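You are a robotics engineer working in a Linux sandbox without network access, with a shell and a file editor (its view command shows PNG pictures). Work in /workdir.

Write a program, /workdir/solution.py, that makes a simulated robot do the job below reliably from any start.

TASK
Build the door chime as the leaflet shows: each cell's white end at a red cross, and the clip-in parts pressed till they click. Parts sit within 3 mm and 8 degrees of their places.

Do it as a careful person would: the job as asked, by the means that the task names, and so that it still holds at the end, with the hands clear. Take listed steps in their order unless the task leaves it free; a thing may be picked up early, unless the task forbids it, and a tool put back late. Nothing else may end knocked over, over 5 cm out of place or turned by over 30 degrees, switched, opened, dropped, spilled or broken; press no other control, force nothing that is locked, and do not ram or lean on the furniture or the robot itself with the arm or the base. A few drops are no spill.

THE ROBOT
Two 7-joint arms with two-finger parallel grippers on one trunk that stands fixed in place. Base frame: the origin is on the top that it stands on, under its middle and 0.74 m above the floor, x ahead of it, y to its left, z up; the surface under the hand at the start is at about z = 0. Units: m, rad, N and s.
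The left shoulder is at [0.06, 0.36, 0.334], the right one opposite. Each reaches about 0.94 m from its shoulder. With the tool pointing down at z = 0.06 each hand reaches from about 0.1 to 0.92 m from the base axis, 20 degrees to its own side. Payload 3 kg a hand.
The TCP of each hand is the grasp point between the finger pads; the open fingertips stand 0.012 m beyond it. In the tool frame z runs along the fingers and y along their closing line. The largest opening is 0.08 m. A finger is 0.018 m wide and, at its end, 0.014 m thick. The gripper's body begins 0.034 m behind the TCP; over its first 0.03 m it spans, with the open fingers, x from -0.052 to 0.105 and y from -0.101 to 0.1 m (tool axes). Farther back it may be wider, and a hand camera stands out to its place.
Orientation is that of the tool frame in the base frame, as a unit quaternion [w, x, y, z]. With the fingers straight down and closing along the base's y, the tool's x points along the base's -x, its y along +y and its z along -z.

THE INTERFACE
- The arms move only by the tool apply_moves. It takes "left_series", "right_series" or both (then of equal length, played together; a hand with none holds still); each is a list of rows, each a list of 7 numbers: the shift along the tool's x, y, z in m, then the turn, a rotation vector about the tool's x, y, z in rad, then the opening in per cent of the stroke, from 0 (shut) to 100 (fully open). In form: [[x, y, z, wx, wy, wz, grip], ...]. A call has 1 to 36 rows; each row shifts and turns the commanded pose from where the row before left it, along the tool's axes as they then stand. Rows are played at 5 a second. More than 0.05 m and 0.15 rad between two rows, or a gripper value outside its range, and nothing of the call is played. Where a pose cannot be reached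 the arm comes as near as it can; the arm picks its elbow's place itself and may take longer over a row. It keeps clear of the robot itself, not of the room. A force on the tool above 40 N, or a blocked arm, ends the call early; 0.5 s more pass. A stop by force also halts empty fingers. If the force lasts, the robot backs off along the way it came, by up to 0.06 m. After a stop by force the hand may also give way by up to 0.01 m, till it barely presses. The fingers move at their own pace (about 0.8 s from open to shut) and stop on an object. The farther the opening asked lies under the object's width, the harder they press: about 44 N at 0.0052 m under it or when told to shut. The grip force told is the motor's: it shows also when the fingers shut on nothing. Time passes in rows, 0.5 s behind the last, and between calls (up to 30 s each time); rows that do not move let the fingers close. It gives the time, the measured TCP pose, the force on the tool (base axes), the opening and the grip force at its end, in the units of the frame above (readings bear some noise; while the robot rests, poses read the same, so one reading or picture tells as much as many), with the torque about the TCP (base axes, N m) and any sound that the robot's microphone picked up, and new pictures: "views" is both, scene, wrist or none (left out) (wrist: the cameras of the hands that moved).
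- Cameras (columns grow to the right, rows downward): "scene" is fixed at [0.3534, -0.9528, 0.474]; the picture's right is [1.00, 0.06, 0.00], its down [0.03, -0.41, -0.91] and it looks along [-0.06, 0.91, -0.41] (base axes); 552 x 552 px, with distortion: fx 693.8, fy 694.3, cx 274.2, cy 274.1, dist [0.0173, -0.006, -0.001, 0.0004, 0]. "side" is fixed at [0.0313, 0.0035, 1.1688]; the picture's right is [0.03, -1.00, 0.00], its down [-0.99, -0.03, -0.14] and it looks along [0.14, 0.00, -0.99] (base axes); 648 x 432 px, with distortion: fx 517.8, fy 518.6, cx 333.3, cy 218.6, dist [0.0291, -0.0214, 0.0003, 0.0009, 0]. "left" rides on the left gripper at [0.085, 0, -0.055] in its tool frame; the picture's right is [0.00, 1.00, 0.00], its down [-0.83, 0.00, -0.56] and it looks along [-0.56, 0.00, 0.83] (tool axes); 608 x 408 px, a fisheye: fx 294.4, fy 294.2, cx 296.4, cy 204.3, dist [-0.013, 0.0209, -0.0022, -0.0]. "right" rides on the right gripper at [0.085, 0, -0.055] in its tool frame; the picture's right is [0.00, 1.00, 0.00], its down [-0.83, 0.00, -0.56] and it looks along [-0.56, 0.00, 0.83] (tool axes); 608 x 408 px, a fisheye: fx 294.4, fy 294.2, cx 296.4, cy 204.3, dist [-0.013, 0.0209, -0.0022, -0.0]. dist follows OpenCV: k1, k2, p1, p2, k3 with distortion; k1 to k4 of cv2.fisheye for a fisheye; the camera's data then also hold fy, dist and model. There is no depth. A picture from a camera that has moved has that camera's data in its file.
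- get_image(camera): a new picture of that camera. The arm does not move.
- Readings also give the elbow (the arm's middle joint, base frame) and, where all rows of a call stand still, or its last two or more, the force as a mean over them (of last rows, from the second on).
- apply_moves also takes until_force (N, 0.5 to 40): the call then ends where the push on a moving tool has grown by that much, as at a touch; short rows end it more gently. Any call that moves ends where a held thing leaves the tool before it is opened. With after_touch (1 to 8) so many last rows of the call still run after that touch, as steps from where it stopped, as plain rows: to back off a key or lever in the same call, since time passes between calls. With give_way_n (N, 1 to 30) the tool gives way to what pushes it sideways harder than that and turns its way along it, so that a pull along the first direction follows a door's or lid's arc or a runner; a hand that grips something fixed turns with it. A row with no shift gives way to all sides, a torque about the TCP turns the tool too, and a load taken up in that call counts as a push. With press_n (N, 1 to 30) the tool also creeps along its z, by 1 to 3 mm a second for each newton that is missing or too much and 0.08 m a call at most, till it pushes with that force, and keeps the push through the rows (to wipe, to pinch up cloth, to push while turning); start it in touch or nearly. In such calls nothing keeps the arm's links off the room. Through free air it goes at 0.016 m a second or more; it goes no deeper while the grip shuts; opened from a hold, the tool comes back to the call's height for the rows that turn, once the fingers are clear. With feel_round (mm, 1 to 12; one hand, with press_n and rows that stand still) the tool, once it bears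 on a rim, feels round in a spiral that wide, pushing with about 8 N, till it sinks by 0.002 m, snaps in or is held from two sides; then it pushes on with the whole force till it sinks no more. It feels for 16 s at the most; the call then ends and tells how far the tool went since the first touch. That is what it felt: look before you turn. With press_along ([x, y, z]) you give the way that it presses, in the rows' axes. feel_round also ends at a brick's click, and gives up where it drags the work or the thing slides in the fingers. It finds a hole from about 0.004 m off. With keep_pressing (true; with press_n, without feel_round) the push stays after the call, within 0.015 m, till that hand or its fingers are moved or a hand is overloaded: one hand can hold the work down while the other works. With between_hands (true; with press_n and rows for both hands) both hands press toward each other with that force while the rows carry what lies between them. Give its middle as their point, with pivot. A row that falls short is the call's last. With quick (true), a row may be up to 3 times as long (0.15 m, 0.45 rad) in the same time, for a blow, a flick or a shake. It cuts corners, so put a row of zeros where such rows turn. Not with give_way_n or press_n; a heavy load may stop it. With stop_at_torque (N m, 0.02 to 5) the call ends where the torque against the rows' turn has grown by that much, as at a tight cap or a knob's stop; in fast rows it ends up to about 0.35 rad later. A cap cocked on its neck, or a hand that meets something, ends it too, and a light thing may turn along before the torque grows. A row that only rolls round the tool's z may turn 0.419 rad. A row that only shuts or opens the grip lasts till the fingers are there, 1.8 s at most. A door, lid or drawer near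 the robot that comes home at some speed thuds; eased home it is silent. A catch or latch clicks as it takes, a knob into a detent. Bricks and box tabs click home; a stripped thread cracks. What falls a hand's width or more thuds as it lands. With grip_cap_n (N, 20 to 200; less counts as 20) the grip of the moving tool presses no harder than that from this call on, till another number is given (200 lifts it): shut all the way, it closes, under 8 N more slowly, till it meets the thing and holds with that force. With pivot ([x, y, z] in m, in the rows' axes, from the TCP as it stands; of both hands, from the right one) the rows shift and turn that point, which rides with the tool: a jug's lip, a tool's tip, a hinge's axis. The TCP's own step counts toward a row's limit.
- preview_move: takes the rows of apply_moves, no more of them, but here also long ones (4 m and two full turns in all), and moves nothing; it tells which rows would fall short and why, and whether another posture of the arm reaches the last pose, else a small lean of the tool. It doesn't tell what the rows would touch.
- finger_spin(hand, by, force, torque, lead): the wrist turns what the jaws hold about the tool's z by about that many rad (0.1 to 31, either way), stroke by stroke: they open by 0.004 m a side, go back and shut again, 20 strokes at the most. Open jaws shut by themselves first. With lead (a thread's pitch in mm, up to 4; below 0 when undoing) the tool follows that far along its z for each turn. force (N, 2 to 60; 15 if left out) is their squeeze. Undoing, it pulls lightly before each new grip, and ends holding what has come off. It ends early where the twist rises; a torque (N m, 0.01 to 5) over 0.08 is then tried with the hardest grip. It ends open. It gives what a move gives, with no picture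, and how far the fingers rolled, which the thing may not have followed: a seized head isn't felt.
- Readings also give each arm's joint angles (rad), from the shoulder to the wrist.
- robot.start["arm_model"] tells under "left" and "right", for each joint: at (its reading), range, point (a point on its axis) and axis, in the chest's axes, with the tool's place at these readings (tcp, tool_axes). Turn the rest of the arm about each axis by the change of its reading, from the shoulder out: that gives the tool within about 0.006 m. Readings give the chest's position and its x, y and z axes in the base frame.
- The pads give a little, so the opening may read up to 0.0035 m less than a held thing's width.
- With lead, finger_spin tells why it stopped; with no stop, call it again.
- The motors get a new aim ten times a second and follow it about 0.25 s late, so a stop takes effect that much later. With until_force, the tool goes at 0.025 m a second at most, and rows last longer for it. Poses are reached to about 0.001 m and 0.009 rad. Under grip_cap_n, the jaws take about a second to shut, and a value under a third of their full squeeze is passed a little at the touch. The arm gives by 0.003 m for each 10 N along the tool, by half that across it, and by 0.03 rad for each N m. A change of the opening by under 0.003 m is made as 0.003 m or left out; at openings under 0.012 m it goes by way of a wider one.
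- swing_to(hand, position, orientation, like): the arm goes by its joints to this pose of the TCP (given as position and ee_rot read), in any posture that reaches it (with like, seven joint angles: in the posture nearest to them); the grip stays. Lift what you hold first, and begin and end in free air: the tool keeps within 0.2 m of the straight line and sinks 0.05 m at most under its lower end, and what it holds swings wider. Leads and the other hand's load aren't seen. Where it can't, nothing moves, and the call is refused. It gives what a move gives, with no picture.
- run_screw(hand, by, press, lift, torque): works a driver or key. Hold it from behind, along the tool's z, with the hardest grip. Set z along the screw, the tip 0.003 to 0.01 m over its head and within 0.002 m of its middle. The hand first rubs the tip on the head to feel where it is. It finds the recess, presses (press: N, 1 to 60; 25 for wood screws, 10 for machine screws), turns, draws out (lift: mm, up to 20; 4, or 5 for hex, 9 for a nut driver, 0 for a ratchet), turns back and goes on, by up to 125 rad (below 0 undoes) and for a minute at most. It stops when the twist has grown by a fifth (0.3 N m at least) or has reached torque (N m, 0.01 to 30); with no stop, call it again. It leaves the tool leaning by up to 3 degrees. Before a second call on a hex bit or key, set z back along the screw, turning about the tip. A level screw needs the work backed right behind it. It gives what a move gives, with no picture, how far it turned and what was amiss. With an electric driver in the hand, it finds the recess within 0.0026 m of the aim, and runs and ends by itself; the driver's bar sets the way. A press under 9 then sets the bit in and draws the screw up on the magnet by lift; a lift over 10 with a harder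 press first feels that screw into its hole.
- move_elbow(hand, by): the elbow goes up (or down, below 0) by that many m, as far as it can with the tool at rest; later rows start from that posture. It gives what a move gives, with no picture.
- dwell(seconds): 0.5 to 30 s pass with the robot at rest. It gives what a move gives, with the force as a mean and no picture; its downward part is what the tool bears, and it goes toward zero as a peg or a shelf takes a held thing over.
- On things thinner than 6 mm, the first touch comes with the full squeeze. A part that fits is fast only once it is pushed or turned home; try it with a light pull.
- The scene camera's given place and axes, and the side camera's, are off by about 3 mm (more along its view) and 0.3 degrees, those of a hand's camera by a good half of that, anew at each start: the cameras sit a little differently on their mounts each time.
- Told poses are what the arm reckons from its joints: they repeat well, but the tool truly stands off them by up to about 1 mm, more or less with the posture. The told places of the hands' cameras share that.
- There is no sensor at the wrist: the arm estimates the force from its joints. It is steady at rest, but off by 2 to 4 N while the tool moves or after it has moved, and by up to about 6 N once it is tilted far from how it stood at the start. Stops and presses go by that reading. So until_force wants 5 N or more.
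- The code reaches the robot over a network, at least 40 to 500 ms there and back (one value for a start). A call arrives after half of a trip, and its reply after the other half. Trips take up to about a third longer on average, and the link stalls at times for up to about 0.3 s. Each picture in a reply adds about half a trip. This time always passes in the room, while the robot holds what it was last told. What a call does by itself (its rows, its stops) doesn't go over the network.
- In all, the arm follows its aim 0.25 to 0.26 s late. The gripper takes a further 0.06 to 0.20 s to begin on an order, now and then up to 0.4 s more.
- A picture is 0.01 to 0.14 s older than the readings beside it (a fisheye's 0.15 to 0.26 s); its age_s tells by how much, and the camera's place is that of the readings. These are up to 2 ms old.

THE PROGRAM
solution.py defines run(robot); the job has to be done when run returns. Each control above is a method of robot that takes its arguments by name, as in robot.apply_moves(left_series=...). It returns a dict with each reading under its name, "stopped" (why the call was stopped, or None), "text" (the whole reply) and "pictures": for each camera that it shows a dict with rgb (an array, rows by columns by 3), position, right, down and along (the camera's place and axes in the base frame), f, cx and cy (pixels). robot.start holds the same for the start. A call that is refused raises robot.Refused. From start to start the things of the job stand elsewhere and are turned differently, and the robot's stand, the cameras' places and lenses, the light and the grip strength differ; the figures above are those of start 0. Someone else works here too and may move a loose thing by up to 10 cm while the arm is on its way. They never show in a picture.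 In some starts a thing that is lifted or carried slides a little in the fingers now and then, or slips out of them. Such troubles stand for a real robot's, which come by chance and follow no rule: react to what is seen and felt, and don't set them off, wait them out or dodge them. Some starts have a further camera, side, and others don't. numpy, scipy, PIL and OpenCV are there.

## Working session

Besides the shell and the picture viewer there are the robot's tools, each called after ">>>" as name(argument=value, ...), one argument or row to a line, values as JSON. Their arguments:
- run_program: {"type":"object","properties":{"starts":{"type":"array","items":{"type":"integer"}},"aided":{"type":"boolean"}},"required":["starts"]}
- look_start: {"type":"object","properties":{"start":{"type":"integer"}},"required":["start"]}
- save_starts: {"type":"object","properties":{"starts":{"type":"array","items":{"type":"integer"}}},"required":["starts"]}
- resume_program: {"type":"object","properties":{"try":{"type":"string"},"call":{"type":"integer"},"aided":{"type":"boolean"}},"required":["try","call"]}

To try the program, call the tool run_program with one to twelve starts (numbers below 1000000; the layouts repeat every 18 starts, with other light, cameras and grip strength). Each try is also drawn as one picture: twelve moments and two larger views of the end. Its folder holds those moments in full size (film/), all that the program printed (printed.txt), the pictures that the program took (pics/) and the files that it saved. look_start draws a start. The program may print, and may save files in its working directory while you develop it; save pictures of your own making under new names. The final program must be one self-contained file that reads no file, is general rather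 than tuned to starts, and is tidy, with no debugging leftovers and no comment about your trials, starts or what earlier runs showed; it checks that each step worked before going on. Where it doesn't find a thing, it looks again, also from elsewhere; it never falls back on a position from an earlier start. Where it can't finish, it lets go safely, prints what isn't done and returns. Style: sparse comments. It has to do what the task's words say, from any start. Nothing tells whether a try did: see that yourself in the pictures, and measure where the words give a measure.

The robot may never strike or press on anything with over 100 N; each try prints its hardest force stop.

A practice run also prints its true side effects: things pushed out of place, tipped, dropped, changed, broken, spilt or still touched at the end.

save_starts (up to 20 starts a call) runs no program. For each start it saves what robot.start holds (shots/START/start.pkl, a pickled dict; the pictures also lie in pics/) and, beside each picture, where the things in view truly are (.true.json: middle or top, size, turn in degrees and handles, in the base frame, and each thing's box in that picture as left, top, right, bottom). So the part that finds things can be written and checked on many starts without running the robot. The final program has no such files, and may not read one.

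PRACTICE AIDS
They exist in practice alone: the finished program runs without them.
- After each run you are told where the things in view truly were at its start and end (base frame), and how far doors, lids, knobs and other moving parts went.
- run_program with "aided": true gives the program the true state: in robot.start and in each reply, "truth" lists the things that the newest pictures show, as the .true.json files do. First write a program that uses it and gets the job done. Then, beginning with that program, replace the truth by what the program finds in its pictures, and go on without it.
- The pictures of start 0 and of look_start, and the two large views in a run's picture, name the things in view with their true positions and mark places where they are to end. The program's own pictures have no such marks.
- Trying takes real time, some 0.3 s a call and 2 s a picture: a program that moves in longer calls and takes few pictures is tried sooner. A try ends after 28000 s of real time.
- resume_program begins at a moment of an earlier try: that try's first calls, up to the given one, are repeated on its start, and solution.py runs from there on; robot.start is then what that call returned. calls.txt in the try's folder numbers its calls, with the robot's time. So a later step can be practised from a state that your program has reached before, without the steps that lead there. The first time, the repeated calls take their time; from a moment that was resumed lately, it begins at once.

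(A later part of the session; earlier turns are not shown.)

```bash
cd /workdir && python - <<'EOF'
from ed import sub
import re
sub('c_view.py','''def paint_table():
    """The likeliest paint for each colour, in steps of four."""
    colours = np.indices((64, 64, 64)).transpose(1, 2, 3, 0) * 4 + 1.5
    return np.argmin([paint_cost(colours, paint) for paint in range(len(PAINTS))], 0).astype(np.uint8)
''','''def paint_table(tolerance):
    """The likeliest paint for each colour, in steps of four; unknown if none comes that close."""
    colours = np.indices((64, 64, 64)).transpose(1, 2, 3, 0) * 4 + 1.5
    costs = [np.full(colours.shape[:3], tolerance)] + [paint_cost(colours, paint) for paint in range(1, len(PAINTS))]
    return np.argmin(costs, 0).astype(np.uint8)
''')
sub('c_view.py','''    @functools.cached_property
    def paints(self):
        """The paint that each pixel seems to have."""
        colours = np.clip(cv2.GaussianBlur(self.image, (0, 0), 0.8), 0, 255).astype(int) // 4
        return paint_table()[colours[..., 0], colours[..., 1], colours[..., 2]]
''','''    @functools.cached_property
    def levels(self):
        return tuple(np.clip(cv2.GaussianBlur(self.image, (0, 0), 0.8), 0, 255).astype(int).transpose(2, 0, 1) // 4)

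    def paints(self, tolerance=STRICT):
        """The paint that each pixel seems to have."""
        return paint_table(tolerance)[self.levels]
''')
sub('c_view.py','FIXED = 1e-6\n','FIXED = 1e-6\nSTRICT, LENIENT = 0.3, 0.55\n')
s=open('src/c_xchart.py').read(); s=s.replace('view.paints ==','view.paints() =='); open('src/c_xchart.py','w').write(s)
sub('c_wfind.py','def blobs(view, kind, paints, expected):','def blobs(view, kind, expected, paints, tolerance):')
sub('c_wfind.py','''    mask = cv2.morphologyEx((np.isin(view.paints, paints) & (accounted == 0)).astype(np.uint8), cv2.MORPH_OPEN, np.ones((3, 3), np.uint8))
''','''    mask = np.isin(view.paints(tolerance), paints) & (accounted == 0)
    mask = cv2.morphologyEx(mask.astype(np.uint8), cv2.MORPH_OPEN, np.ones((3, 3), np.uint8))
''')
sub('b_models.py','''        self.looks = np.union1d(self.shape.paint, [PAINTS.index(LOOKALIKES.get(paint, paint))])
''','''        self.hues = [self.paint, PAINTS.index(LOOKALIKES.get(paint, paint))]
''')
sub('h_bench.py','np.isin(view.paints[rows, columns], part.kind.looks)','np.isin(view.paints(LENIENT)[rows, columns], [*part.kind.shape.paint, *part.kind.hues])')
sub('h_bench.py','''                for paints in [[kind.paint], kind.looks][:1 + (loosely or kind in self.last_seen)]:
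                    hints += [(distance, place, kind.paint, view) for distance, place in blobs(view, kind, paints, expected)]
''','''                ways = [([kind.paint], STRICT), (np.unique(kind.shape.paint), STRICT), (kind.hues, LENIENT)]
                for way in ways if loosely or kind in self.last_seen else ways[:1]:
                    hints += [(distance, place, kind.paint, view) for distance, place in blobs(view, kind, expected, *way)]
''')
EOF
grep -n "paints" src/*.py | grep -v "^src/c_view\|def " | cut -c1-170; grep -ln "\.paints\b" *.py; sed -i 's/v\.paints\[/v.paints(LENIENT)[/' t7.py t8.py; export OMP_NUM_THREADS=1; python t7.py runs/026_start106 39 40; python t8.py 022 025 026
```

```text
src/c_wfind.py:10:    """How far off, and where, a view has patches of those paints, of the size of such a part, that are not expected there."""
src/c_wfind.py:11:    accounted = cv2.dilate(np.isin(expected, (UNKNOWN, *paints)).astype(np.uint8), np.ones((5, 5), np.uint8))
src/c_wfind.py:12:    mask = np.isin(view.paints(tolerance), paints) & (accounted == 0)
src/c_wfind.py:56:        paints, rises = np.repeat(np.unique(shape.paint), 3), np.tile([0, 0.5, 1], len(np.unique(shape.paint)))
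src/c_wfind.py:57:        spectra = np.fft.rfft2(self.gains(shaded(paints, rises)[:, None]).reshape(-1, size, size))
src/c_wfind.py:63:            masks = np.isfinite(depth) & (shape.paint[face] == paints[:, None]) & (rise == rises[:, None])
src/c_xchart.py:75:    green = averaged(*gather(views, [view.paints() == MAT for view in views], chart.points))
src/c_xchart.py:89:    return chart.search([averaged(*gather([view], [view.paints() == WHITE], chart.points))], outline, np.arange(-60, 61, 3))[1]
src/c_xchart.py:96:    pale = averaged(*gather(views, [view.paints() == WHITE for view in views], chart.points))
src/c_xchart.py:149:    sheen[cv2.dilate(np.uint8(view.paints() == MAT), np.ones((3, 3), np.uint8)) > 0] = 0
src/h_bench.py:174:        own = np.isin(view.paints(LENIENT)[rows, columns], [*part.kind.shape.paint, *part.kind.hues])
src/h_bench.py:201:        loosely: it goes by all the paints that a part may seem to have, as it does for one that is lost."""
bs.py
e1.py
mc.py
solution.py
sv.py
t7.py
t8.py
39 [('strap', [271.0, -259.0, 6.0], [0.0, 0.0, 1.0])]
 gone False
 paints [ 0 11  0  0  0  0  0  0  1  0  1 99 13] [8 8 8] [150. 107.  13.]
 rec (0.9021739130434783, np.float64(0.12254306519633228), np.float64(0.4500196506378651))
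40 [('strap', [269.0, -254.0, 6.0], [0.0, 0.0, 1.0])]
 gone False
 paints [  0   0   0   0   0   0   0   0   0   0   0 125] [8 8 8] [184. 141.  43.]
 rec (0.9090907531070517, np.float64(0.09531946349888054), np.float64(0.4649315934143943))
cell
   026_start111 right 3 blue 0.40 white 0.28 steel 0.12 grey 0.12 min own 0.65
   025_start110 right 5 blue 0.43 white 0.18 grey 0.10 steel 0.07 min own 0.48
   022_start62 right 6 blue 0.48 white 0.13 grey 0.08 steel 0.07 min own 0.51
   025_start104 right 7 blue 0.50 white 0.20 grey 0.09 steel 0.08 min own 0.61
   025_start111 left 4 blue 0.50 white 0.22 steel 0.10 grey 0.09 min own 0.41
   026_start102 right 12 blue 0.67 white 0.16 grey 0.09 steel 0.03 min own 0.67
coil
   025_start111 left 1 wood 0.95 steel 0.05 mat 0.00 unknown 0.00 min own 0.05
   026_start111 right 2 black 0.41 wood 0.18 grey 0.17 copper 0.09 min own 0.53
   026_start110 right 8 black 0.53 grey 0.20 copper 0.13 wood 0.08 min own 0.36
   026_start104 right 4 black 0.36 grey 0.23 copper 0.14 wood 0.10 min own 0.48
   026_start111 left 6 black 0.44 grey 0.18 copper 0.18 wood 0.08 min own 0.64
   022_start57 right 3 copper 0.60 black 0.18 wood 0.03 grey 0.02 min own 0.48
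terminal block
   026_start110 right 1 mat 0.78 green 0.12 white 0.03 steel 0.03 min own 0.15
   026_start103 right 1 mat 0.66 green 0.34 wood 0.00 unknown 0.00 min own 0.34
   026_start112 right 1 mat 0.63 green 0.37 wood 0.00 unknown 0.00 min own 0.37
   025_start107 right 2 green 0.43 mat 0.41 wood 0.07 white 0.05 min own 0.22
   022_start56 right 3 green 0.47 mat 0.22 grey 0.04 white 0.03 min own 0.44
   025_start109 left 2 green 0.77 mat 0.08 grey 0.06 steel 0.06 min own 0.66
strap
   022_start65 left 1 brass 0.74 black 0.22 copper 0.02 steel 0.01 min own 0.00
   025_start108 left 1 brass 0.96 yellow 0.04 unknown 0.00 wood 0.00 min own 0.04
   026_start108 left 2 brass 0.94 yellow 0.05 copper 0.01 unknown 0.00 min own 0.01
   025_start105 right 1 brass 0.78 yellow 0.18 wood 0.02 copper 0.02 min own 0.18
   025_start108 right 2 brass 0.77 yellow 0.22 copper 0.02 unknown 0.00 min own 0.18
   022_start54 left 1 yellow 0.90 black 0.06 brass 0.03 unknown 0.00 min own 0.90
long resonator
   022_start61 right 3 black 0.84 unknown 0.00 mat 0.00 wood 0.00 min own 0.00
   025_start107 left 1 black 0.63 grey 0.37 unknown 0.00 wood 0.00 min own 1.00
   026_start107 left 1 black 0.62 grey 0.38 unknown 0.00 wood 0.00 min own 1.00
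   025_start109 left 1 black 0.59 grey 0.41 unknown 0.00 wood 0.00 min own 1.00
   026_start102 left 1 black 0.52 grey 0.48 unknown 0.00 wood 0.00 min own 1.00
   025_start102 right 7 grey 0.80 black 0.20 unknown 0.00 wood 0.00 min own 1.00
bar mount
   026_start111 right 3 copper 0.82 red 0.15 steel 0.02 unknown 0.01 min own 0.13
   026_start110 right 1 copper 0.43 red 0.42 black 0.08 unknown 0.04 min own 0.42
   025_start107 right 2 red 0.57 wood 0.24 copper 0.09 steel 0.04 min own 0.25
   025_start110 left 2 red 0.62 copper 0.29 black 0.04 unknown 0.04 min own 0.55
   025_start111 right 9 red 0.66 copper 0.34 mat 0.00 unknown 0.00 min own 0.20
   025_start112 right 3 red 0.89 unknown 0.03 mat 0.00 wood 0.00 min own 0.74
short resonator
   025_start107 left 1 black 0.79 grey 0.21 unknown 0.00 wood 0.00 min own 1.00
   025_start112 left 1 black 0.72 grey 0.28 unknown 0.00 wood 0.00 min own 1.00
   022_start65 left 3 black 0.68 grey 0.32 unknown 0.00 wood 0.00 min own 1.00
   022_start66 right 3 black 0.61 grey 0.39 unknown 0.00 wood 0.00 min own 1.00
   026_start103 left 1 black 0.60 grey 0.40 unknown 0.00 wood 0.00 min own 1.00
   025_start103 left 1 grey 0.75 black 0.25 unknown 0.00 wood 0.00 min own 1.00
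```

```bash
cd /workdir && python - <<'EOF'
from ed import sub
sub('j_work.py','''    def insert(self, arm, move):
''','''    def ease_in(self, arm, home, forces):
        """Pushes the held part home, and works it to and fro where it stands on a rim. Tells how far above home it is."""
        kind, across = arm.held.kind, home[:3, 1]
        ways, highest_rim = ([across], 20 * MM) if kind is CELL else ([across, np.cross(across, EZ)], 11 * MM)
        height = self.push(arm, kind, home, forces, NEARLY_HOME)
        for _ in range(2):
            if NEARLY_HOME < height < highest_rim:
                low = shifted(home, (height - 3 * MM) * EZ)
                arm.play([low, low] + [shifted(low, side * 2.5 * MM * way) for way in ways for side in (1, 1, -1, -1, 0, 0)], until_force=30)
                note('wiggle', step_between(home, arm.pose), arm.clicked)
                height = 0.0 if arm.clicked else self.push(arm, kind, home, forces, NEARLY_HOME)
        return height

    def insert(self, arm, move):
''')
sub('j_work.py','''                height = self.push(arm, kind, home, PUSHES[:1 if move.seat[2, 2] < 0.999 else 3], NEARLY_HOME)
''','''                height = self.ease_in(arm, home, PUSHES[:1 if move.seat[2, 2] < 0.999 else 3])
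''')
sub('j_work.py','''                return
        raise Trouble(f"no {kind.name} is to be seen")
''','''                return
        self.refuted = []
        raise Trouble(f"no {kind.name} is to be seen")
''')
EOF
cat src/i_plan.py src/g_grips.py; cat fk.sh; cat /tmp/o2.txt | cut -c1-200 | head -40
```

```text
# ---------------------------------------------------------------- planning a part's way to its place

RISE = 0.05
YAWS = np.arange(0, 360, 30) * DEG


class Move:
    """One pick and one put: the arm, its grip, and the part's pose afterwards (seat: that pose on the plate).

    then: the move of the other arm, if that takes the part over instead."""

    def __init__(self, arm, grip, pose, seat=None, then=None):
        self.arm, self.grip, self.pose, self.seat, self.then = arm, grip, pose, seat, then


class Planner:
    """Finds moves for a part. shunned: (arm, tool pose) pairs that are not to be used; easy: in easy postures only."""

    def __init__(self, bench, part, shunned=(), easy=False):
        self.bench, self.part, self.kind, self.shunned, self.easy = bench, part, part.kind, shunned, easy
        self.rooms = {arm: bench.room(arm, part, planning=True) for arm in bench.arms}
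        self.reached, self.planned, self.last_moves = {}, {}, []
        self.spots = bench.spots(self.rooms[bench.arms[0]], part.centre)

    def reaches(self, arm, tool, opening, margin=1.5 * MM, easy=True):
        room, hand = self.rooms[arm], hand_boxes(opening)
        key = (arm.side, tool.round(4).tobytes(), opening)
        if hand.carried(tool[None]).gaps(room.detail).min() < margin:
            return False
        if any(arm is other and np.dot(gap(tool, pose), (1, 0.05)) < 0.01 for other, pose in self.shunned):
            return False
        if key not in self.reached:
            self.reached[key] = (len(self.reached) < (400 if self.easy else 1500) and len(entries(room, tool, RISE, hand, easy=easy and self.easy)) > 0
                                 and (way_out(tool)[2] == 1 or self.bench.allows(arm, tool)))
        return self.reached[key]

    def grasps(self, arm, pose, grip):
        """Whether the arm gets at the part in that pose, with nothing else between the fingers."""
        tool = pose @ grip.pose
        fingers = hand_boxes(grip.span + MM) + hand_boxes(grip.least)[4::4]
        return fingers.carried(tool[None]).gaps(self.rooms[arm].detail).min() > 0 and self.reaches(arm, tool, grip.opening)

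    def seatings(self, place):
        """The ways to hold the part in its seat; where the hand has no room for that, it goes in a little tipped."""
        plate = self.bench.plate
        for tips in ((0,), (6, -6, 9, -9)):
            moves = [Move(arm, grip, plate @ seat, seat) for tip in tips for grip in seat_grips(self.kind)
                     for arm in self.bench.arms_for(plate[:3, 3])
                     for seat in [place @ twin @ frame(axes=rot(tip * DEG * EX)) for twin in self.kind.twins]
                     if self.reaches(arm, shifted(plate @ seat @ grip.pose, self.kind.let_go * EZ), grip.width + 4 * MM, 0.5 * MM, False)]
            if moves:
                break
        return moves

    def first_move(self, pose, spare):
        """spare: how many moves may come before the seating."""
        key = (pose.round(4).tobytes(), spare)
        if key not in self.planned:
            upright = pose[2, 2] > (0.9 if self.kind in BARS else 0.95)
            last = (move for move in self.last_moves if upright and self.grasps(move.arm, pose, move.grip))
            ups = sorted((up for up in AXES if turns_needed(self.kind, tuple(up)) < spare),
                         key=lambda up: (turns_needed(self.kind, tuple(up)), self.kind.body @ np.abs(up)))
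            staged = (move for up in ups for move in self.stagings(pose, up) if self.first_move(move.pose, spare - 1))
            self.planned[key] = next(itertools.chain(last, staged), None)
        return self.planned[key]

    def stagings(self, pose, new_up):
        """Moves to a free spot on the table that leave the part with that axis up."""
        picks = ((arm, grip) for grip in table_grips(self.kind, up_axis(pose), new_up) for arm in self.bench.arms_for(pose[:3, 3])
                 if self.grasps(arm, pose, grip))
        for arm, grip in itertools.islice(picks, 3):
            for target in self.puts(arm, pose @ grip.pose, grip.shut, grip.opening, new_up):
                yield Move(arm, grip, target)

    def puts(self, arm, tool, hold, opening, up):
        """Poses on the table at which the arm can put the part down; hold: the tool's pose in the part's frame."""
        for spot in sorted(self.spots, key=lambda spot: arm.strain(spot) > 0.25):
            for target in sorted([self.kind.resting(up, yaw, spot) for yaw in YAWS], key=lambda target: gap(tool, target @ hold)[1]):
                clear = bulk_box(self.kind.shape, target).gaps(self.rooms[arm].detail).min() > 8 * MM
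                if clear and self.reaches(arm, target @ hold, opening, 8 * MM):
                    yield target

    def passings(self, pose):
        """Moves in which one arm lifts a flat bar near an end, for the other arm to take it by its faces and seat it."""
        grips = list(edge_grips(self.kind, pose, (0.062, 0.073, self.kind.body[0] - 0.009))) if abs(pose[2, 2]) < 0.25 else []
        return (Move(giver, grip, move.pose, then=move) for move in self.last_moves for giver in [self.bench.other(move.arm)]
                for grip in grips if self.grasps(giver, pose, grip))

    def layings(self):
        """Moves that take a bar from above, however it leans, and lay it down where it can be passed from hand to hand."""
        kind, pose = self.kind, self.part.pose
        flat, dip = flattened(kind, pose), kind.body[2] * abs(pose[2, 2]) + 5 * MM
        asides = sorted(np.arange(0.005 - kind.body[0], kind.body[0], 0.01), key=abs)
        for grip in edge_grips(kind, flat, asides, (dip, 3.5 * MM)):
            grip.least = 0.5 * MM if abs(pose[2, 2]) > 0.25 else grip.least
            for arm in self.bench.arms_for(flat[:3, 3]):
                if self.grasps(arm, flat, grip):
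                    depth = -apply(grip.pose, FINGERTIP * EZ)[1]
                    for target in self.puts(arm, flat @ grip.pose, shifted(grip.pose, depth * EY), grip.opening, EY):
                        if any(self.passings(target)):
                            self.part.pose = flat
                            yield Move(arm, grip, shifted(target, depth * EZ))

    def toward(self, place):
        """The first of the fewest moves that stand the part up and bring it to that place on the plate, or None."""
        self.last_moves = self.seatings(place)
        least = turns_needed(self.kind, tuple(up_axis(self.part.pose)))
        spares = range(least, min(least + 3, 5)) if self.last_moves and not self.part.fallen else ()
        moves = filter(None, (self.first_move(self.part.pose, spare) for spare in spares))
        if self.kind in BARS and self.last_moves and not (self.part.on_edge and self.part.sigma is ON_TABLE):
            moves = itertools.chain(moves, self.passings(self.part.pose), self.layings())
        return next(moves, None)

    def aside(self):
        """A move that only takes the part out of the way, or None."""
        return next(self.stagings(self.part.pose, up_axis(self.part.pose)), None)


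# ---------------------------------------------------------------- ways to hold a part

AXES = [sign * axis for axis in np.eye(3) for sign in (1, -1)]
PAD = np.stack(np.meshgrid(np.linspace(-8, 8, 7), 0, np.linspace(-4, 11.5, 11)), -1).reshape(-1, 3) * MM
SKEWS = sorted(itertools.product((0, 20, -20, -28, 35, -35, 44, 52), (0, 15, -15, 30, -30, 37, -37), (0, 9, -9, 18, -18)),
               key=lambda skew: np.abs(skew) @ (0.3, 1, 2.5))


def squared(kind, pose, across):
    """What becomes of the tool's pose in a part's frame when the pads shut and turn the part square to themselves."""
    squaring = Rotation.align_vectors([across], [pose[:3, 1]])[0].as_matrix()
    offset = squaring @ (pose[:3, 3] - kind.centre)
    return frame(kind.centre + offset - across * (offset @ across), squaring @ pose[:3, :3])


def span(kind, across, axes):
    """The opening at which pads that stand askew to a part first meet it."""
    x, y, z = np.abs(across @ axes)
    return 2 * kind.body @ np.abs(across) / y + 0.018 * x + 0.008 * z


class Grip:
    """A pose of the tool in a part's frame, the part's axis between the pads, its width there, and how far to open for it."""

    def __init__(self, kind, pose, across, opening):
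        self.pose, self.across, self.shut = pose, across, squared(kind, pose, across)
        self.width, self.span, self.opening = 2 * kind.body @ np.abs(across), span(kind, across, pose[:3, :3]), min(opening, 0.08)
        self.least = max(self.width - 4 * MM, 0.5 * MM)


def up_axis(pose):
    return max(AXES, key=lambda axis: pose[2, :3] @ axis)


def tool_axes(closing, back):
    return np.c_[np.cross(back, closing), closing, -back]


def best_hold(kind, across, axes, ups, play):
    """The grip with these tool axes that has the most pad on the part and keeps the hand off the table under each up axis."""
    half, slant, width = kind.body @ np.abs(across), across @ axes[:, 1], span(kind, across, axes)
    steps = np.stack(np.meshgrid(np.arange(-14, 15, 1.5), 0, np.arange(-30, 5)), -1).reshape(-1, 3) * MM @ axes.T
    steps -= np.outer((steps + 0.008 * axes[:, 2]) @ across / slant, axes[:, 1])
    hand = hand_boxes(min(width + play, 0.08))
    for up in ups:
        steps = steps[(kind.centre + steps) @ up + hand.lowest(axes.T @ up).min() > (kind.shape.corners @ up).min() + 1.8 * MM]
    pads = steps[:, None] + PAD @ axes.T
    faces = np.array([pads + ((side * half - pads @ across) / slant)[..., None] * axes[:, 1] for side in (1, -1)])
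    overlap = np.all(np.abs(faces) <= kind.body + 1e-6, (0, 3)).mean(1)
    own = Boxes.around(kind.shape.bounds)
    for index in np.argsort(4 * np.linalg.norm(steps, axis=1) - overlap):
        if overlap[index] < 0.2 or width > 0.074:
            break
        pose = frame(kind.centre + steps[index], axes)
        if hand_boxes(width + 6 * MM).carried(pose[None]).gaps(own).min() > 1.4 * MM:
            return Grip(kind, pose, across, width + play)
    return None


@functools.cache
def turning_grips(kind, up, new_up):
    """Grips that pick a part up with one axis up and put it down with another; the tool leans between the two."""
    up, new_up = np.array(up), np.array(new_up)
    grips = [best_hold(kind, across, tool_axes(across, np.cos(lean) * up + np.sin(lean) * new_up), (up, new_up), 0.012)
             for lean in np.radians([35, 55, 45]) for across in AXES if abs(up @ new_up) + abs(across @ up) + abs(across @ new_up) < 0.5]
    grips = [grip for grip in grips if grip]
    return turning_grips(kind.foot, tuple(up), tuple(new_up)) if kind.foot and not grips else grips


@functools.cache
def shifting_grips(kind, up, skew):
    """Grips that only move a part; skew: the tool's lean, and how far it is turned and tipped against the part's sides."""
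    up, (lean, turn, tip) = np.array(up), np.radians(skew)
    grips = [best_hold(kind, across, rot(turn * up) @ rot(tip * np.cross(across, up)) @ rot(lean * across) @ tool_axes(across, up), (up,), 0.009)
             for across in AXES if abs(across @ up) < 0.5]
    return [grip for grip in grips if grip]


def table_grips(kind, up, new_up):
    if up @ new_up < 0.5:
        return turning_grips(kind, tuple(up), tuple(new_up))
    return (grip for skew in SKEWS for grip in shifting_grips(kind, tuple(up), skew))


@functools.cache
def turns_needed(kind, up, limit=2):
    """How many quarter turns stand a part up; 9 if there is no way."""
    if up[2] > 0.5:
        return 0
    if limit == 0 or not any(rest @ twin[:3, :3] @ up > 0.5 for rest in kind.rests for twin in kind.twins):
        return 9
    return min([1 + turns_needed(kind, tuple(axis), limit - 1) for axis in AXES if turning_grips(kind, up, tuple(axis))] + [9])


def edge_grips(kind, pose, asides, dips=(6 * MM,)):
    """Grips on the long edges of a bar that lies flat, aside from its middle; the fingertips dip past it, or down to the table."""
    for dip, opening, aside, across in itertools.product(dips, (0.04, 0.033), asides, (EZ, -EZ)):
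        tips = frame(kind.centre, tool_axes(across, EY)) @ frame(aside * EX)
        depth = np.clip((pose @ tips)[2, 3] + MM, 2.5 * MM, dip)
        yield Grip(kind, tips @ frame((depth - FINGERTIP) * EZ), across, opening)


@functools.cache
def seat_grips(kind):
    """Grips from straight above for putting a part in. A bar is taken so that the camera sees its near end."""
    across, width = np.eye(3)[kind.seat_axis], 2 * kind.body[kind.seat_axis]
    asides = (0, 3 * MM, -3 * MM) if kind is MOUNT else (kind.body[0] - 0.075,) if kind in BARS else (0,)
    return [Grip(kind, frame(kind.seat_height * EZ, tool_axes(sign * across, EZ)) @ frame(aside * EX), sign * across, width + 0.012)
            for aside in asides for sign in (1, -1)]
#!/bin/bash
# fk.sh OUT "args1" "args2" ... : runs the stand-in, two at a time
out=$1; shift; cd /workdir; printf '%s\n' "$@" | xargs -P ${J:-2} -I{} sh -c 'python -u fake.py {} 2>&1 | sed "s/^/[{}] /"' > $out
[12 d 3] the right arm stopped: the held thing left the tool; trying again
[12 d 3] no way for the left arm; trying again
[12 d 3] the right arm stopped: the held thing left the tool; trying again
[12 d 3] The door chime is built.
[12 d 3] RESULT 12 d 3 seated 14 clock 1200 real 134 {'no way': 3, 'refused': 12, 'again': 3, 'COLLISION': 1, 'FALL': 2, '[v': 128}
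[0 d 1] the right arm stopped: the held thing left the tool; trying again
[0 d 1] the right arm stopped: the held thing left the tool; trying again
[0 d 1] the right arm stopped: the held thing left the tool; trying again
[0 d 1] the short tone bar did not come along; trying again
[0 d 1] The door chime is built.
[0 d 1] RESULT 0 d 1 seated 14 clock 1464 real 285 {'again': 4, 'COLLISION': 1, 'FALL': 4, '[v': 138}
[1 dm 2] the coil is not where it was; trying again
[1 dm 2] the fingers did not get the long resonator; trying again
[1 dm 2] the bar mount is not where it was; trying again
[1 dm 2] The door chime is built.
[1 dm 2] RESULT 1 dm 2 seated 14 clock 1024 real 144 {'again': 3, 'MOVED': 4, '[v': 120}
[2 ds 3] the strap has slid in the fingers; trying again
[2 ds 3] the right arm stopped: the held thing left the tool; trying again
[2 ds 3] the right arm stopped: the held thing left the tool; trying again
[2 ds 3] no way for the right arm; trying again
[2 ds 3] the right arm stopped: the held thing left the tool; trying again
[2 ds 3] the bar mount did not come along; trying again
[2 ds 3] the bar mount has slid in the fingers; trying again
[2 ds 3] The door chime is built.
[2 ds 3] RESULT 2 ds 3 seated 14 clock 1508 real 142 {'no way': 3, 'refused': 12, 'preview': 2, 'again': 7, 'FALL': 4, 'SLIDE': 9, '[v': 151}
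[4 dp 4] the back plate is not where it was; trying again
[4 dp 4] The door chime is built.
[4 dp 4] RESULT 4 dp 4 seated 14 clock 1080 real 124 {'again': 1, 'MOVED': 1, '[v': 123}
[6 dms 5] the fingers met something on their way to the coil; trying again
[6 dms 5] the right arm stopped: the held thing left the tool; trying again
[6 dms 5] the coil has slid in the fingers; trying again
[6 dms 5] the right arm stopped: the held thing left the tool; trying again
[6 dms 5] the long resonator is not where it was; trying again
[6 dms 5] The door chime is built.
[6 dms 5] RESULT 6 dms 5 seated 14 clock 1451 real 155 {'preview': 8, 'again': 5, 'COLLISION': 1, 'FALL': 2, 'MOVED': 4, 'SLIDE': 7, '[v': 154}
[8 d 6] the right arm stopped: the held thing left the tool; trying again
[8 d 6] the right arm stopped: the held thing left the tool; trying again
[8 d 6] The door chime is built.
[8 d 6] RESULT 8 d 6 seated 14 clock 1249 real 117 {'again': 2, 'COLLISION': 1, 'FALL': 2, '[v': 128}
[9 dm 7] the coil has slipped out of the fingers; trying again
```

```bash
cd /workdir && export OMP_NUM_THREADS=1 && ./build.sh exp/log.py && time ./fk.sh /tmp/o3.txt "3 - 1" "16 dm 2" "7 ds 3" "14 dmp 4"; cut -c1-220 /tmp/o3.txt
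```

```text
2426 solution.py
[3 - 1] The door chime is built.
[3 - 1] RESULT 3 - 1 seated 14 clock 925 real 105 {'preview': 2, '[v': 107}
[16 dm 2] the coil is not where it was; trying again
[16 dm 2] the bar mount is not where it was; trying again
[16 dm 2] no way for the right arm; trying again
[16 dm 2] no way for the right arm; trying again
[16 dm 2] no way for the right arm; trying again
[16 dm 2] The door chime is built.
[16 dm 2] RESULT 16 dm 2 seated 14 clock 1247 real 127 {'no way': 6, 'preview': 42, 'again': 5, 'MOVED': 2, '[v': 121}
[7 ds 3] the right arm stopped: the held thing left the tool; trying again
[7 ds 3] the left arm stopped: the held thing left the tool; trying again
[7 ds 3] the bar mount has slid in the fingers; trying again
[7 ds 3] The door chime is built.
[7 ds 3] RESULT 7 ds 3 seated 14 clock 1020 real 104 {'again': 3, 'FALL': 2, 'SLIDE': 6, '[v': 119}
[14 dmp 4] the fingers met something on their way to the coil; trying again
[14 dmp 4] the coil did not come along; trying again
[14 dmp 4] the coil is not where it was; trying again
[14 dmp 4] the back plate is not where it was; trying again
[14 dmp 4] the terminal block is not where it was; trying again
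[14 dmp 4] the long resonator has slipped out of the fingers; trying again
[14 dmp 4] the fingers did not get the short resonator; trying again
[14 dmp 4] the fingers did not get the bar mount; trying again
[14 dmp 4] the bar mount is not where it was; trying again
[14 dmp 4] the right arm stopped: the held thing left the tool; trying again
[14 dmp 4] the bar mount is not where it was; trying again
[14 dmp 4] the left arm stopped: the held thing left the tool; trying again
[14 dmp 4] the fingers did not get the bar mount; trying again
[14 dmp 4] the left arm stopped: the held thing left the tool; trying again
[14 dmp 4] The door chime is built.
[14 dmp 4] RESULT 14 dmp 4 seated 14 clock 1334 real 143 {'preview': 9, 'again': 14, 'COLLISION': 2, 'FALL': 5, 'MOVED': 10, '[v': 158}
real	4m31.423s
user	7m50.384s
sys	0m4.262s
```

```bash
cd /workdir && grep -n "chdir\|mkdir\|makedirs" fake.py | head; ls -td /tmp/fk* /tmp/fake* 2>/dev/null | head -5
```

```text
231:    d=f'/tmp/fk/{s}{faults}{seed}'; os.makedirs(d,exist_ok=True); T=things(s); things=lambda s:T
232:    os.chdir(d); S=load(); r=Fake(S,s,faults,seed*100+s); t=time.time()
/tmp/fk
/tmp/fk3.out
/tmp/fk2.out
/tmp/fk1.out
/tmp/fk2.txt
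```

```bash
cd /tmp/fk/16dm2 && n=$(grep -n "no way" log.txt | head -1 | cut -d: -f1); sed -n "$((n-22)),$((n+60))p" log.txt | cut -c1-210 | grep -v "\. swing"
```

```text
 995.4       FAKE grasp long tone bar pad 0.45
 997.0 width -0.00148
1003.4   [v110] right real 106 cpu 105
1003.4 plate [-0.5 0.1 -0.1 mm | -0.0 -0.0 0.0 deg] 0.893
1007.8 bar down [0.0 -0.0 6.0 mm | 0.0 -0.0 -0.0 deg]
1007.8       FAKE released in seat long tone bar seated
1010.0    preview would fall short: another posture
1010.0    preview would fall short: another posture
1010.0    preview would fall short: another posture
1010.0    preview would fall short: another posture
1010.0    preview would fall short: another posture
1015.5    preview would fall short: another posture
1015.5    preview would fall short: another posture
1015.5    preview would fall short: another posture
1018.5    preview would fall short: another posture
1018.5    preview would fall short: another posture
1018.5    preview would fall short: another posture
1018.5    preview would fall short: another posture
1050.6    preview would fall short: another posture
1050.6    preview would fall short: another posture
1050.6    preview would fall short: another posture
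1050.6    preview would fall short: another posture
1050.6     ! travel raised no way for the right arm
1050.6 PRINT no way for the right arm; trying again
1069.1   [v111] right real 109 cpu 108
1069.1 plate [0.4 -0.6 0.2 mm | -0.0 -0.0 -0.1 deg] 0.847
1086.5    preview would fall short: another posture
1086.5    preview would fall short: another posture
1086.5    preview would fall short: another posture
1089.5    preview would fall short: another posture
1089.5    preview would fall short: another posture
1089.5    preview would fall short: another posture
1089.5    preview would fall short: another posture
1121.1    preview would fall short: another posture
1121.1    preview would fall short: another posture
1121.1    preview would fall short: another posture
1121.1    preview would fall short: another posture
1121.1     ! travel raised no way for the right arm
1121.1 PRINT no way for the right arm; trying again
1123.8    preview would fall short: another posture
1123.8    preview would fall short: another posture
1123.8    preview would fall short: another posture
1123.8    preview would fall short: another posture
1126.8    preview would fall short: another posture
1126.8    preview would fall short: another posture
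1126.8    preview would fall short: another posture
1126.8    preview would fall short: another posture
1130.1    preview would fall short: another posture
1130.1    preview would fall short: another posture
1130.1    preview would fall short: another posture
1153.2    preview would fall short: another posture
1153.2    preview would fall short: another posture
1153.2    preview would fall short: another posture
1153.2    preview would fall short: another posture
1153.2     ! travel raised no way for the right arm
1153.2 PRINT no way for the right arm; trying again
1162.8   [v112] right real 114 cpu 112
1162.8 bar 0.987 (261.8 -17.0 20.0 mm) 90
1168.6   [v113] right real 115 cpu 113
1168.6 bar 0.987 (261.8 -17.0 20.0 mm) 90
1168.6    measured 0.974 <(245.1 -30.2 30.3 mm) 0 1>
1168.6 bar pose (245.1 -30.2 30.3 mm) 90 0 1
1174.1   [v114] right real 119 cpu 117
1174.1 plate [-0.1 0.7 -0.4 mm | -0.0 0.0 0.0 deg] 0.893
1174.1       FAKE touch long tone bar
1178.1    stop: force | heard: None | F [0.0, 0.0, 0.0] z 56.0 w 0.0
1178.1 push 15 [0.0 0.0 -0.3 mm | 0.0 0.0 -0.0 deg] False
1181.1   [v115] right real 120 cpu 119
1181.1 plate [-0.2 0.0 -0.6 mm | -0.0 0.0 -0.0 deg] 0.872
1181.1       FAKE touch long tone bar
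1185.1    stop: force | heard: None | F [0.0, 0.0, 0.0] z 56.0 w 0.0
1185.1 push 15 [-0.0 -0.0 -0.3 mm | 0.0 -0.0 -0.0 deg] False
1196.7   [v116] left real 121 cpu 120
1196.7 locate [-0.0 -1.0 0.0 mm | 0.0 0.0 -0.2 deg] 0.997
1196.7 move short tone bar left (450.0 255.0 19.0 mm) (0 0 1) -> (345.0 -29.7 18.0 mm) (0 0 1) True False
1207.2   [v117] left real 123 cpu 121
1207.2 locate [0.2 -0.0 0.0 mm | 0.0 0.0 0.0 deg] 0.997
1211.2 at part [-0.0 0.0 0.0 mm | 0.0 -0.0 0.0 deg]
1211.2       FAKE grasp short tone bar pad 0.45
1212.8 width -0.00168
1219.1   [v118] left real 124 cpu 122
1219.1 plate [-0.0 -0.1 -0.2 mm | -0.0 -0.0 -0.3 deg] 0.905
1223.4 bar down [-0.0 0.0 6.0 mm | 0.0 -0.0 -0.0 deg]
```

```bash
cd /workdir && python - <<'EOF'
from ed import sub
sub('j_work.py','''        hand = hand_boxes(0.0)
        for arm in self.arms_for(self.plate[:3, 3]):
            room = self.room(arm, planning=True)
            for tool in sorted(tools, key=lambda tool: gap(arm.pose, self.plate @ tool)[1]):
                near = shifted(self.plate @ tool, 3 * MM * EZ)
                if room.tool_gaps(near[None], hand)[0] > 0.5 * MM and entries(room, near, 0.03, hand):
                    arm.opening = 0.0
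                    self.follow_plate(self.go(arm, near, 0.03))
                    return arm, self.plate @ tool
        raise Trouble("no hand gets at the part in the plate")
''','''        def approaches():
            hand = hand_boxes(0.0)
            for arm in self.arms_for(self.plate[:3, 3]):
                room = self.room(arm, planning=True)
                for tool in sorted(tools, key=lambda tool: gap(arm.pose, self.plate @ tool)[1]):
                    near = shifted(self.plate @ tool, 3 * MM * EZ)
                    if room.tool_gaps(near[None], hand)[0] > 0.5 * MM and entries(room, near, 0.03, hand):
                        yield arm, tool, near
        for arm, tool, near in itertools.islice(approaches(), 5):
            arm.opening = 0.0
            try:
                view = self.go(arm, near, 0.03)
            except Trouble:
                continue
            self.follow_plate(view)
            return arm, self.plate @ tool
        raise Trouble("no hand gets at the part in the plate")
''')
EOF
export OMP_NUM_THREADS=1 && ./build.sh exp/log.py && time ./fk.sh /tmp/o3.txt "16 dm 2" "16 - 1"; cut -c1-220 /tmp/o3.txt
```

```text
2433 solution.py
[16 - 1] The door chime is built.
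[16 - 1] RESULT 16 - 1 seated 14 clock 1099 real 124 {'no way': 1, 'preview': 18, '[v': 112}
[16 dm 2] the coil is not where it was; trying again
[16 dm 2] the bar mount is not where it was; trying again
[16 dm 2] The door chime is built.
[16 dm 2] RESULT 16 dm 2 seated 14 clock 1141 real 124 {'no way': 1, 'preview': 20, 'again': 2, 'MOVED': 2, '[v': 118}
real	2m5.033s
user	4m2.667s
sys	0m2.222s
```

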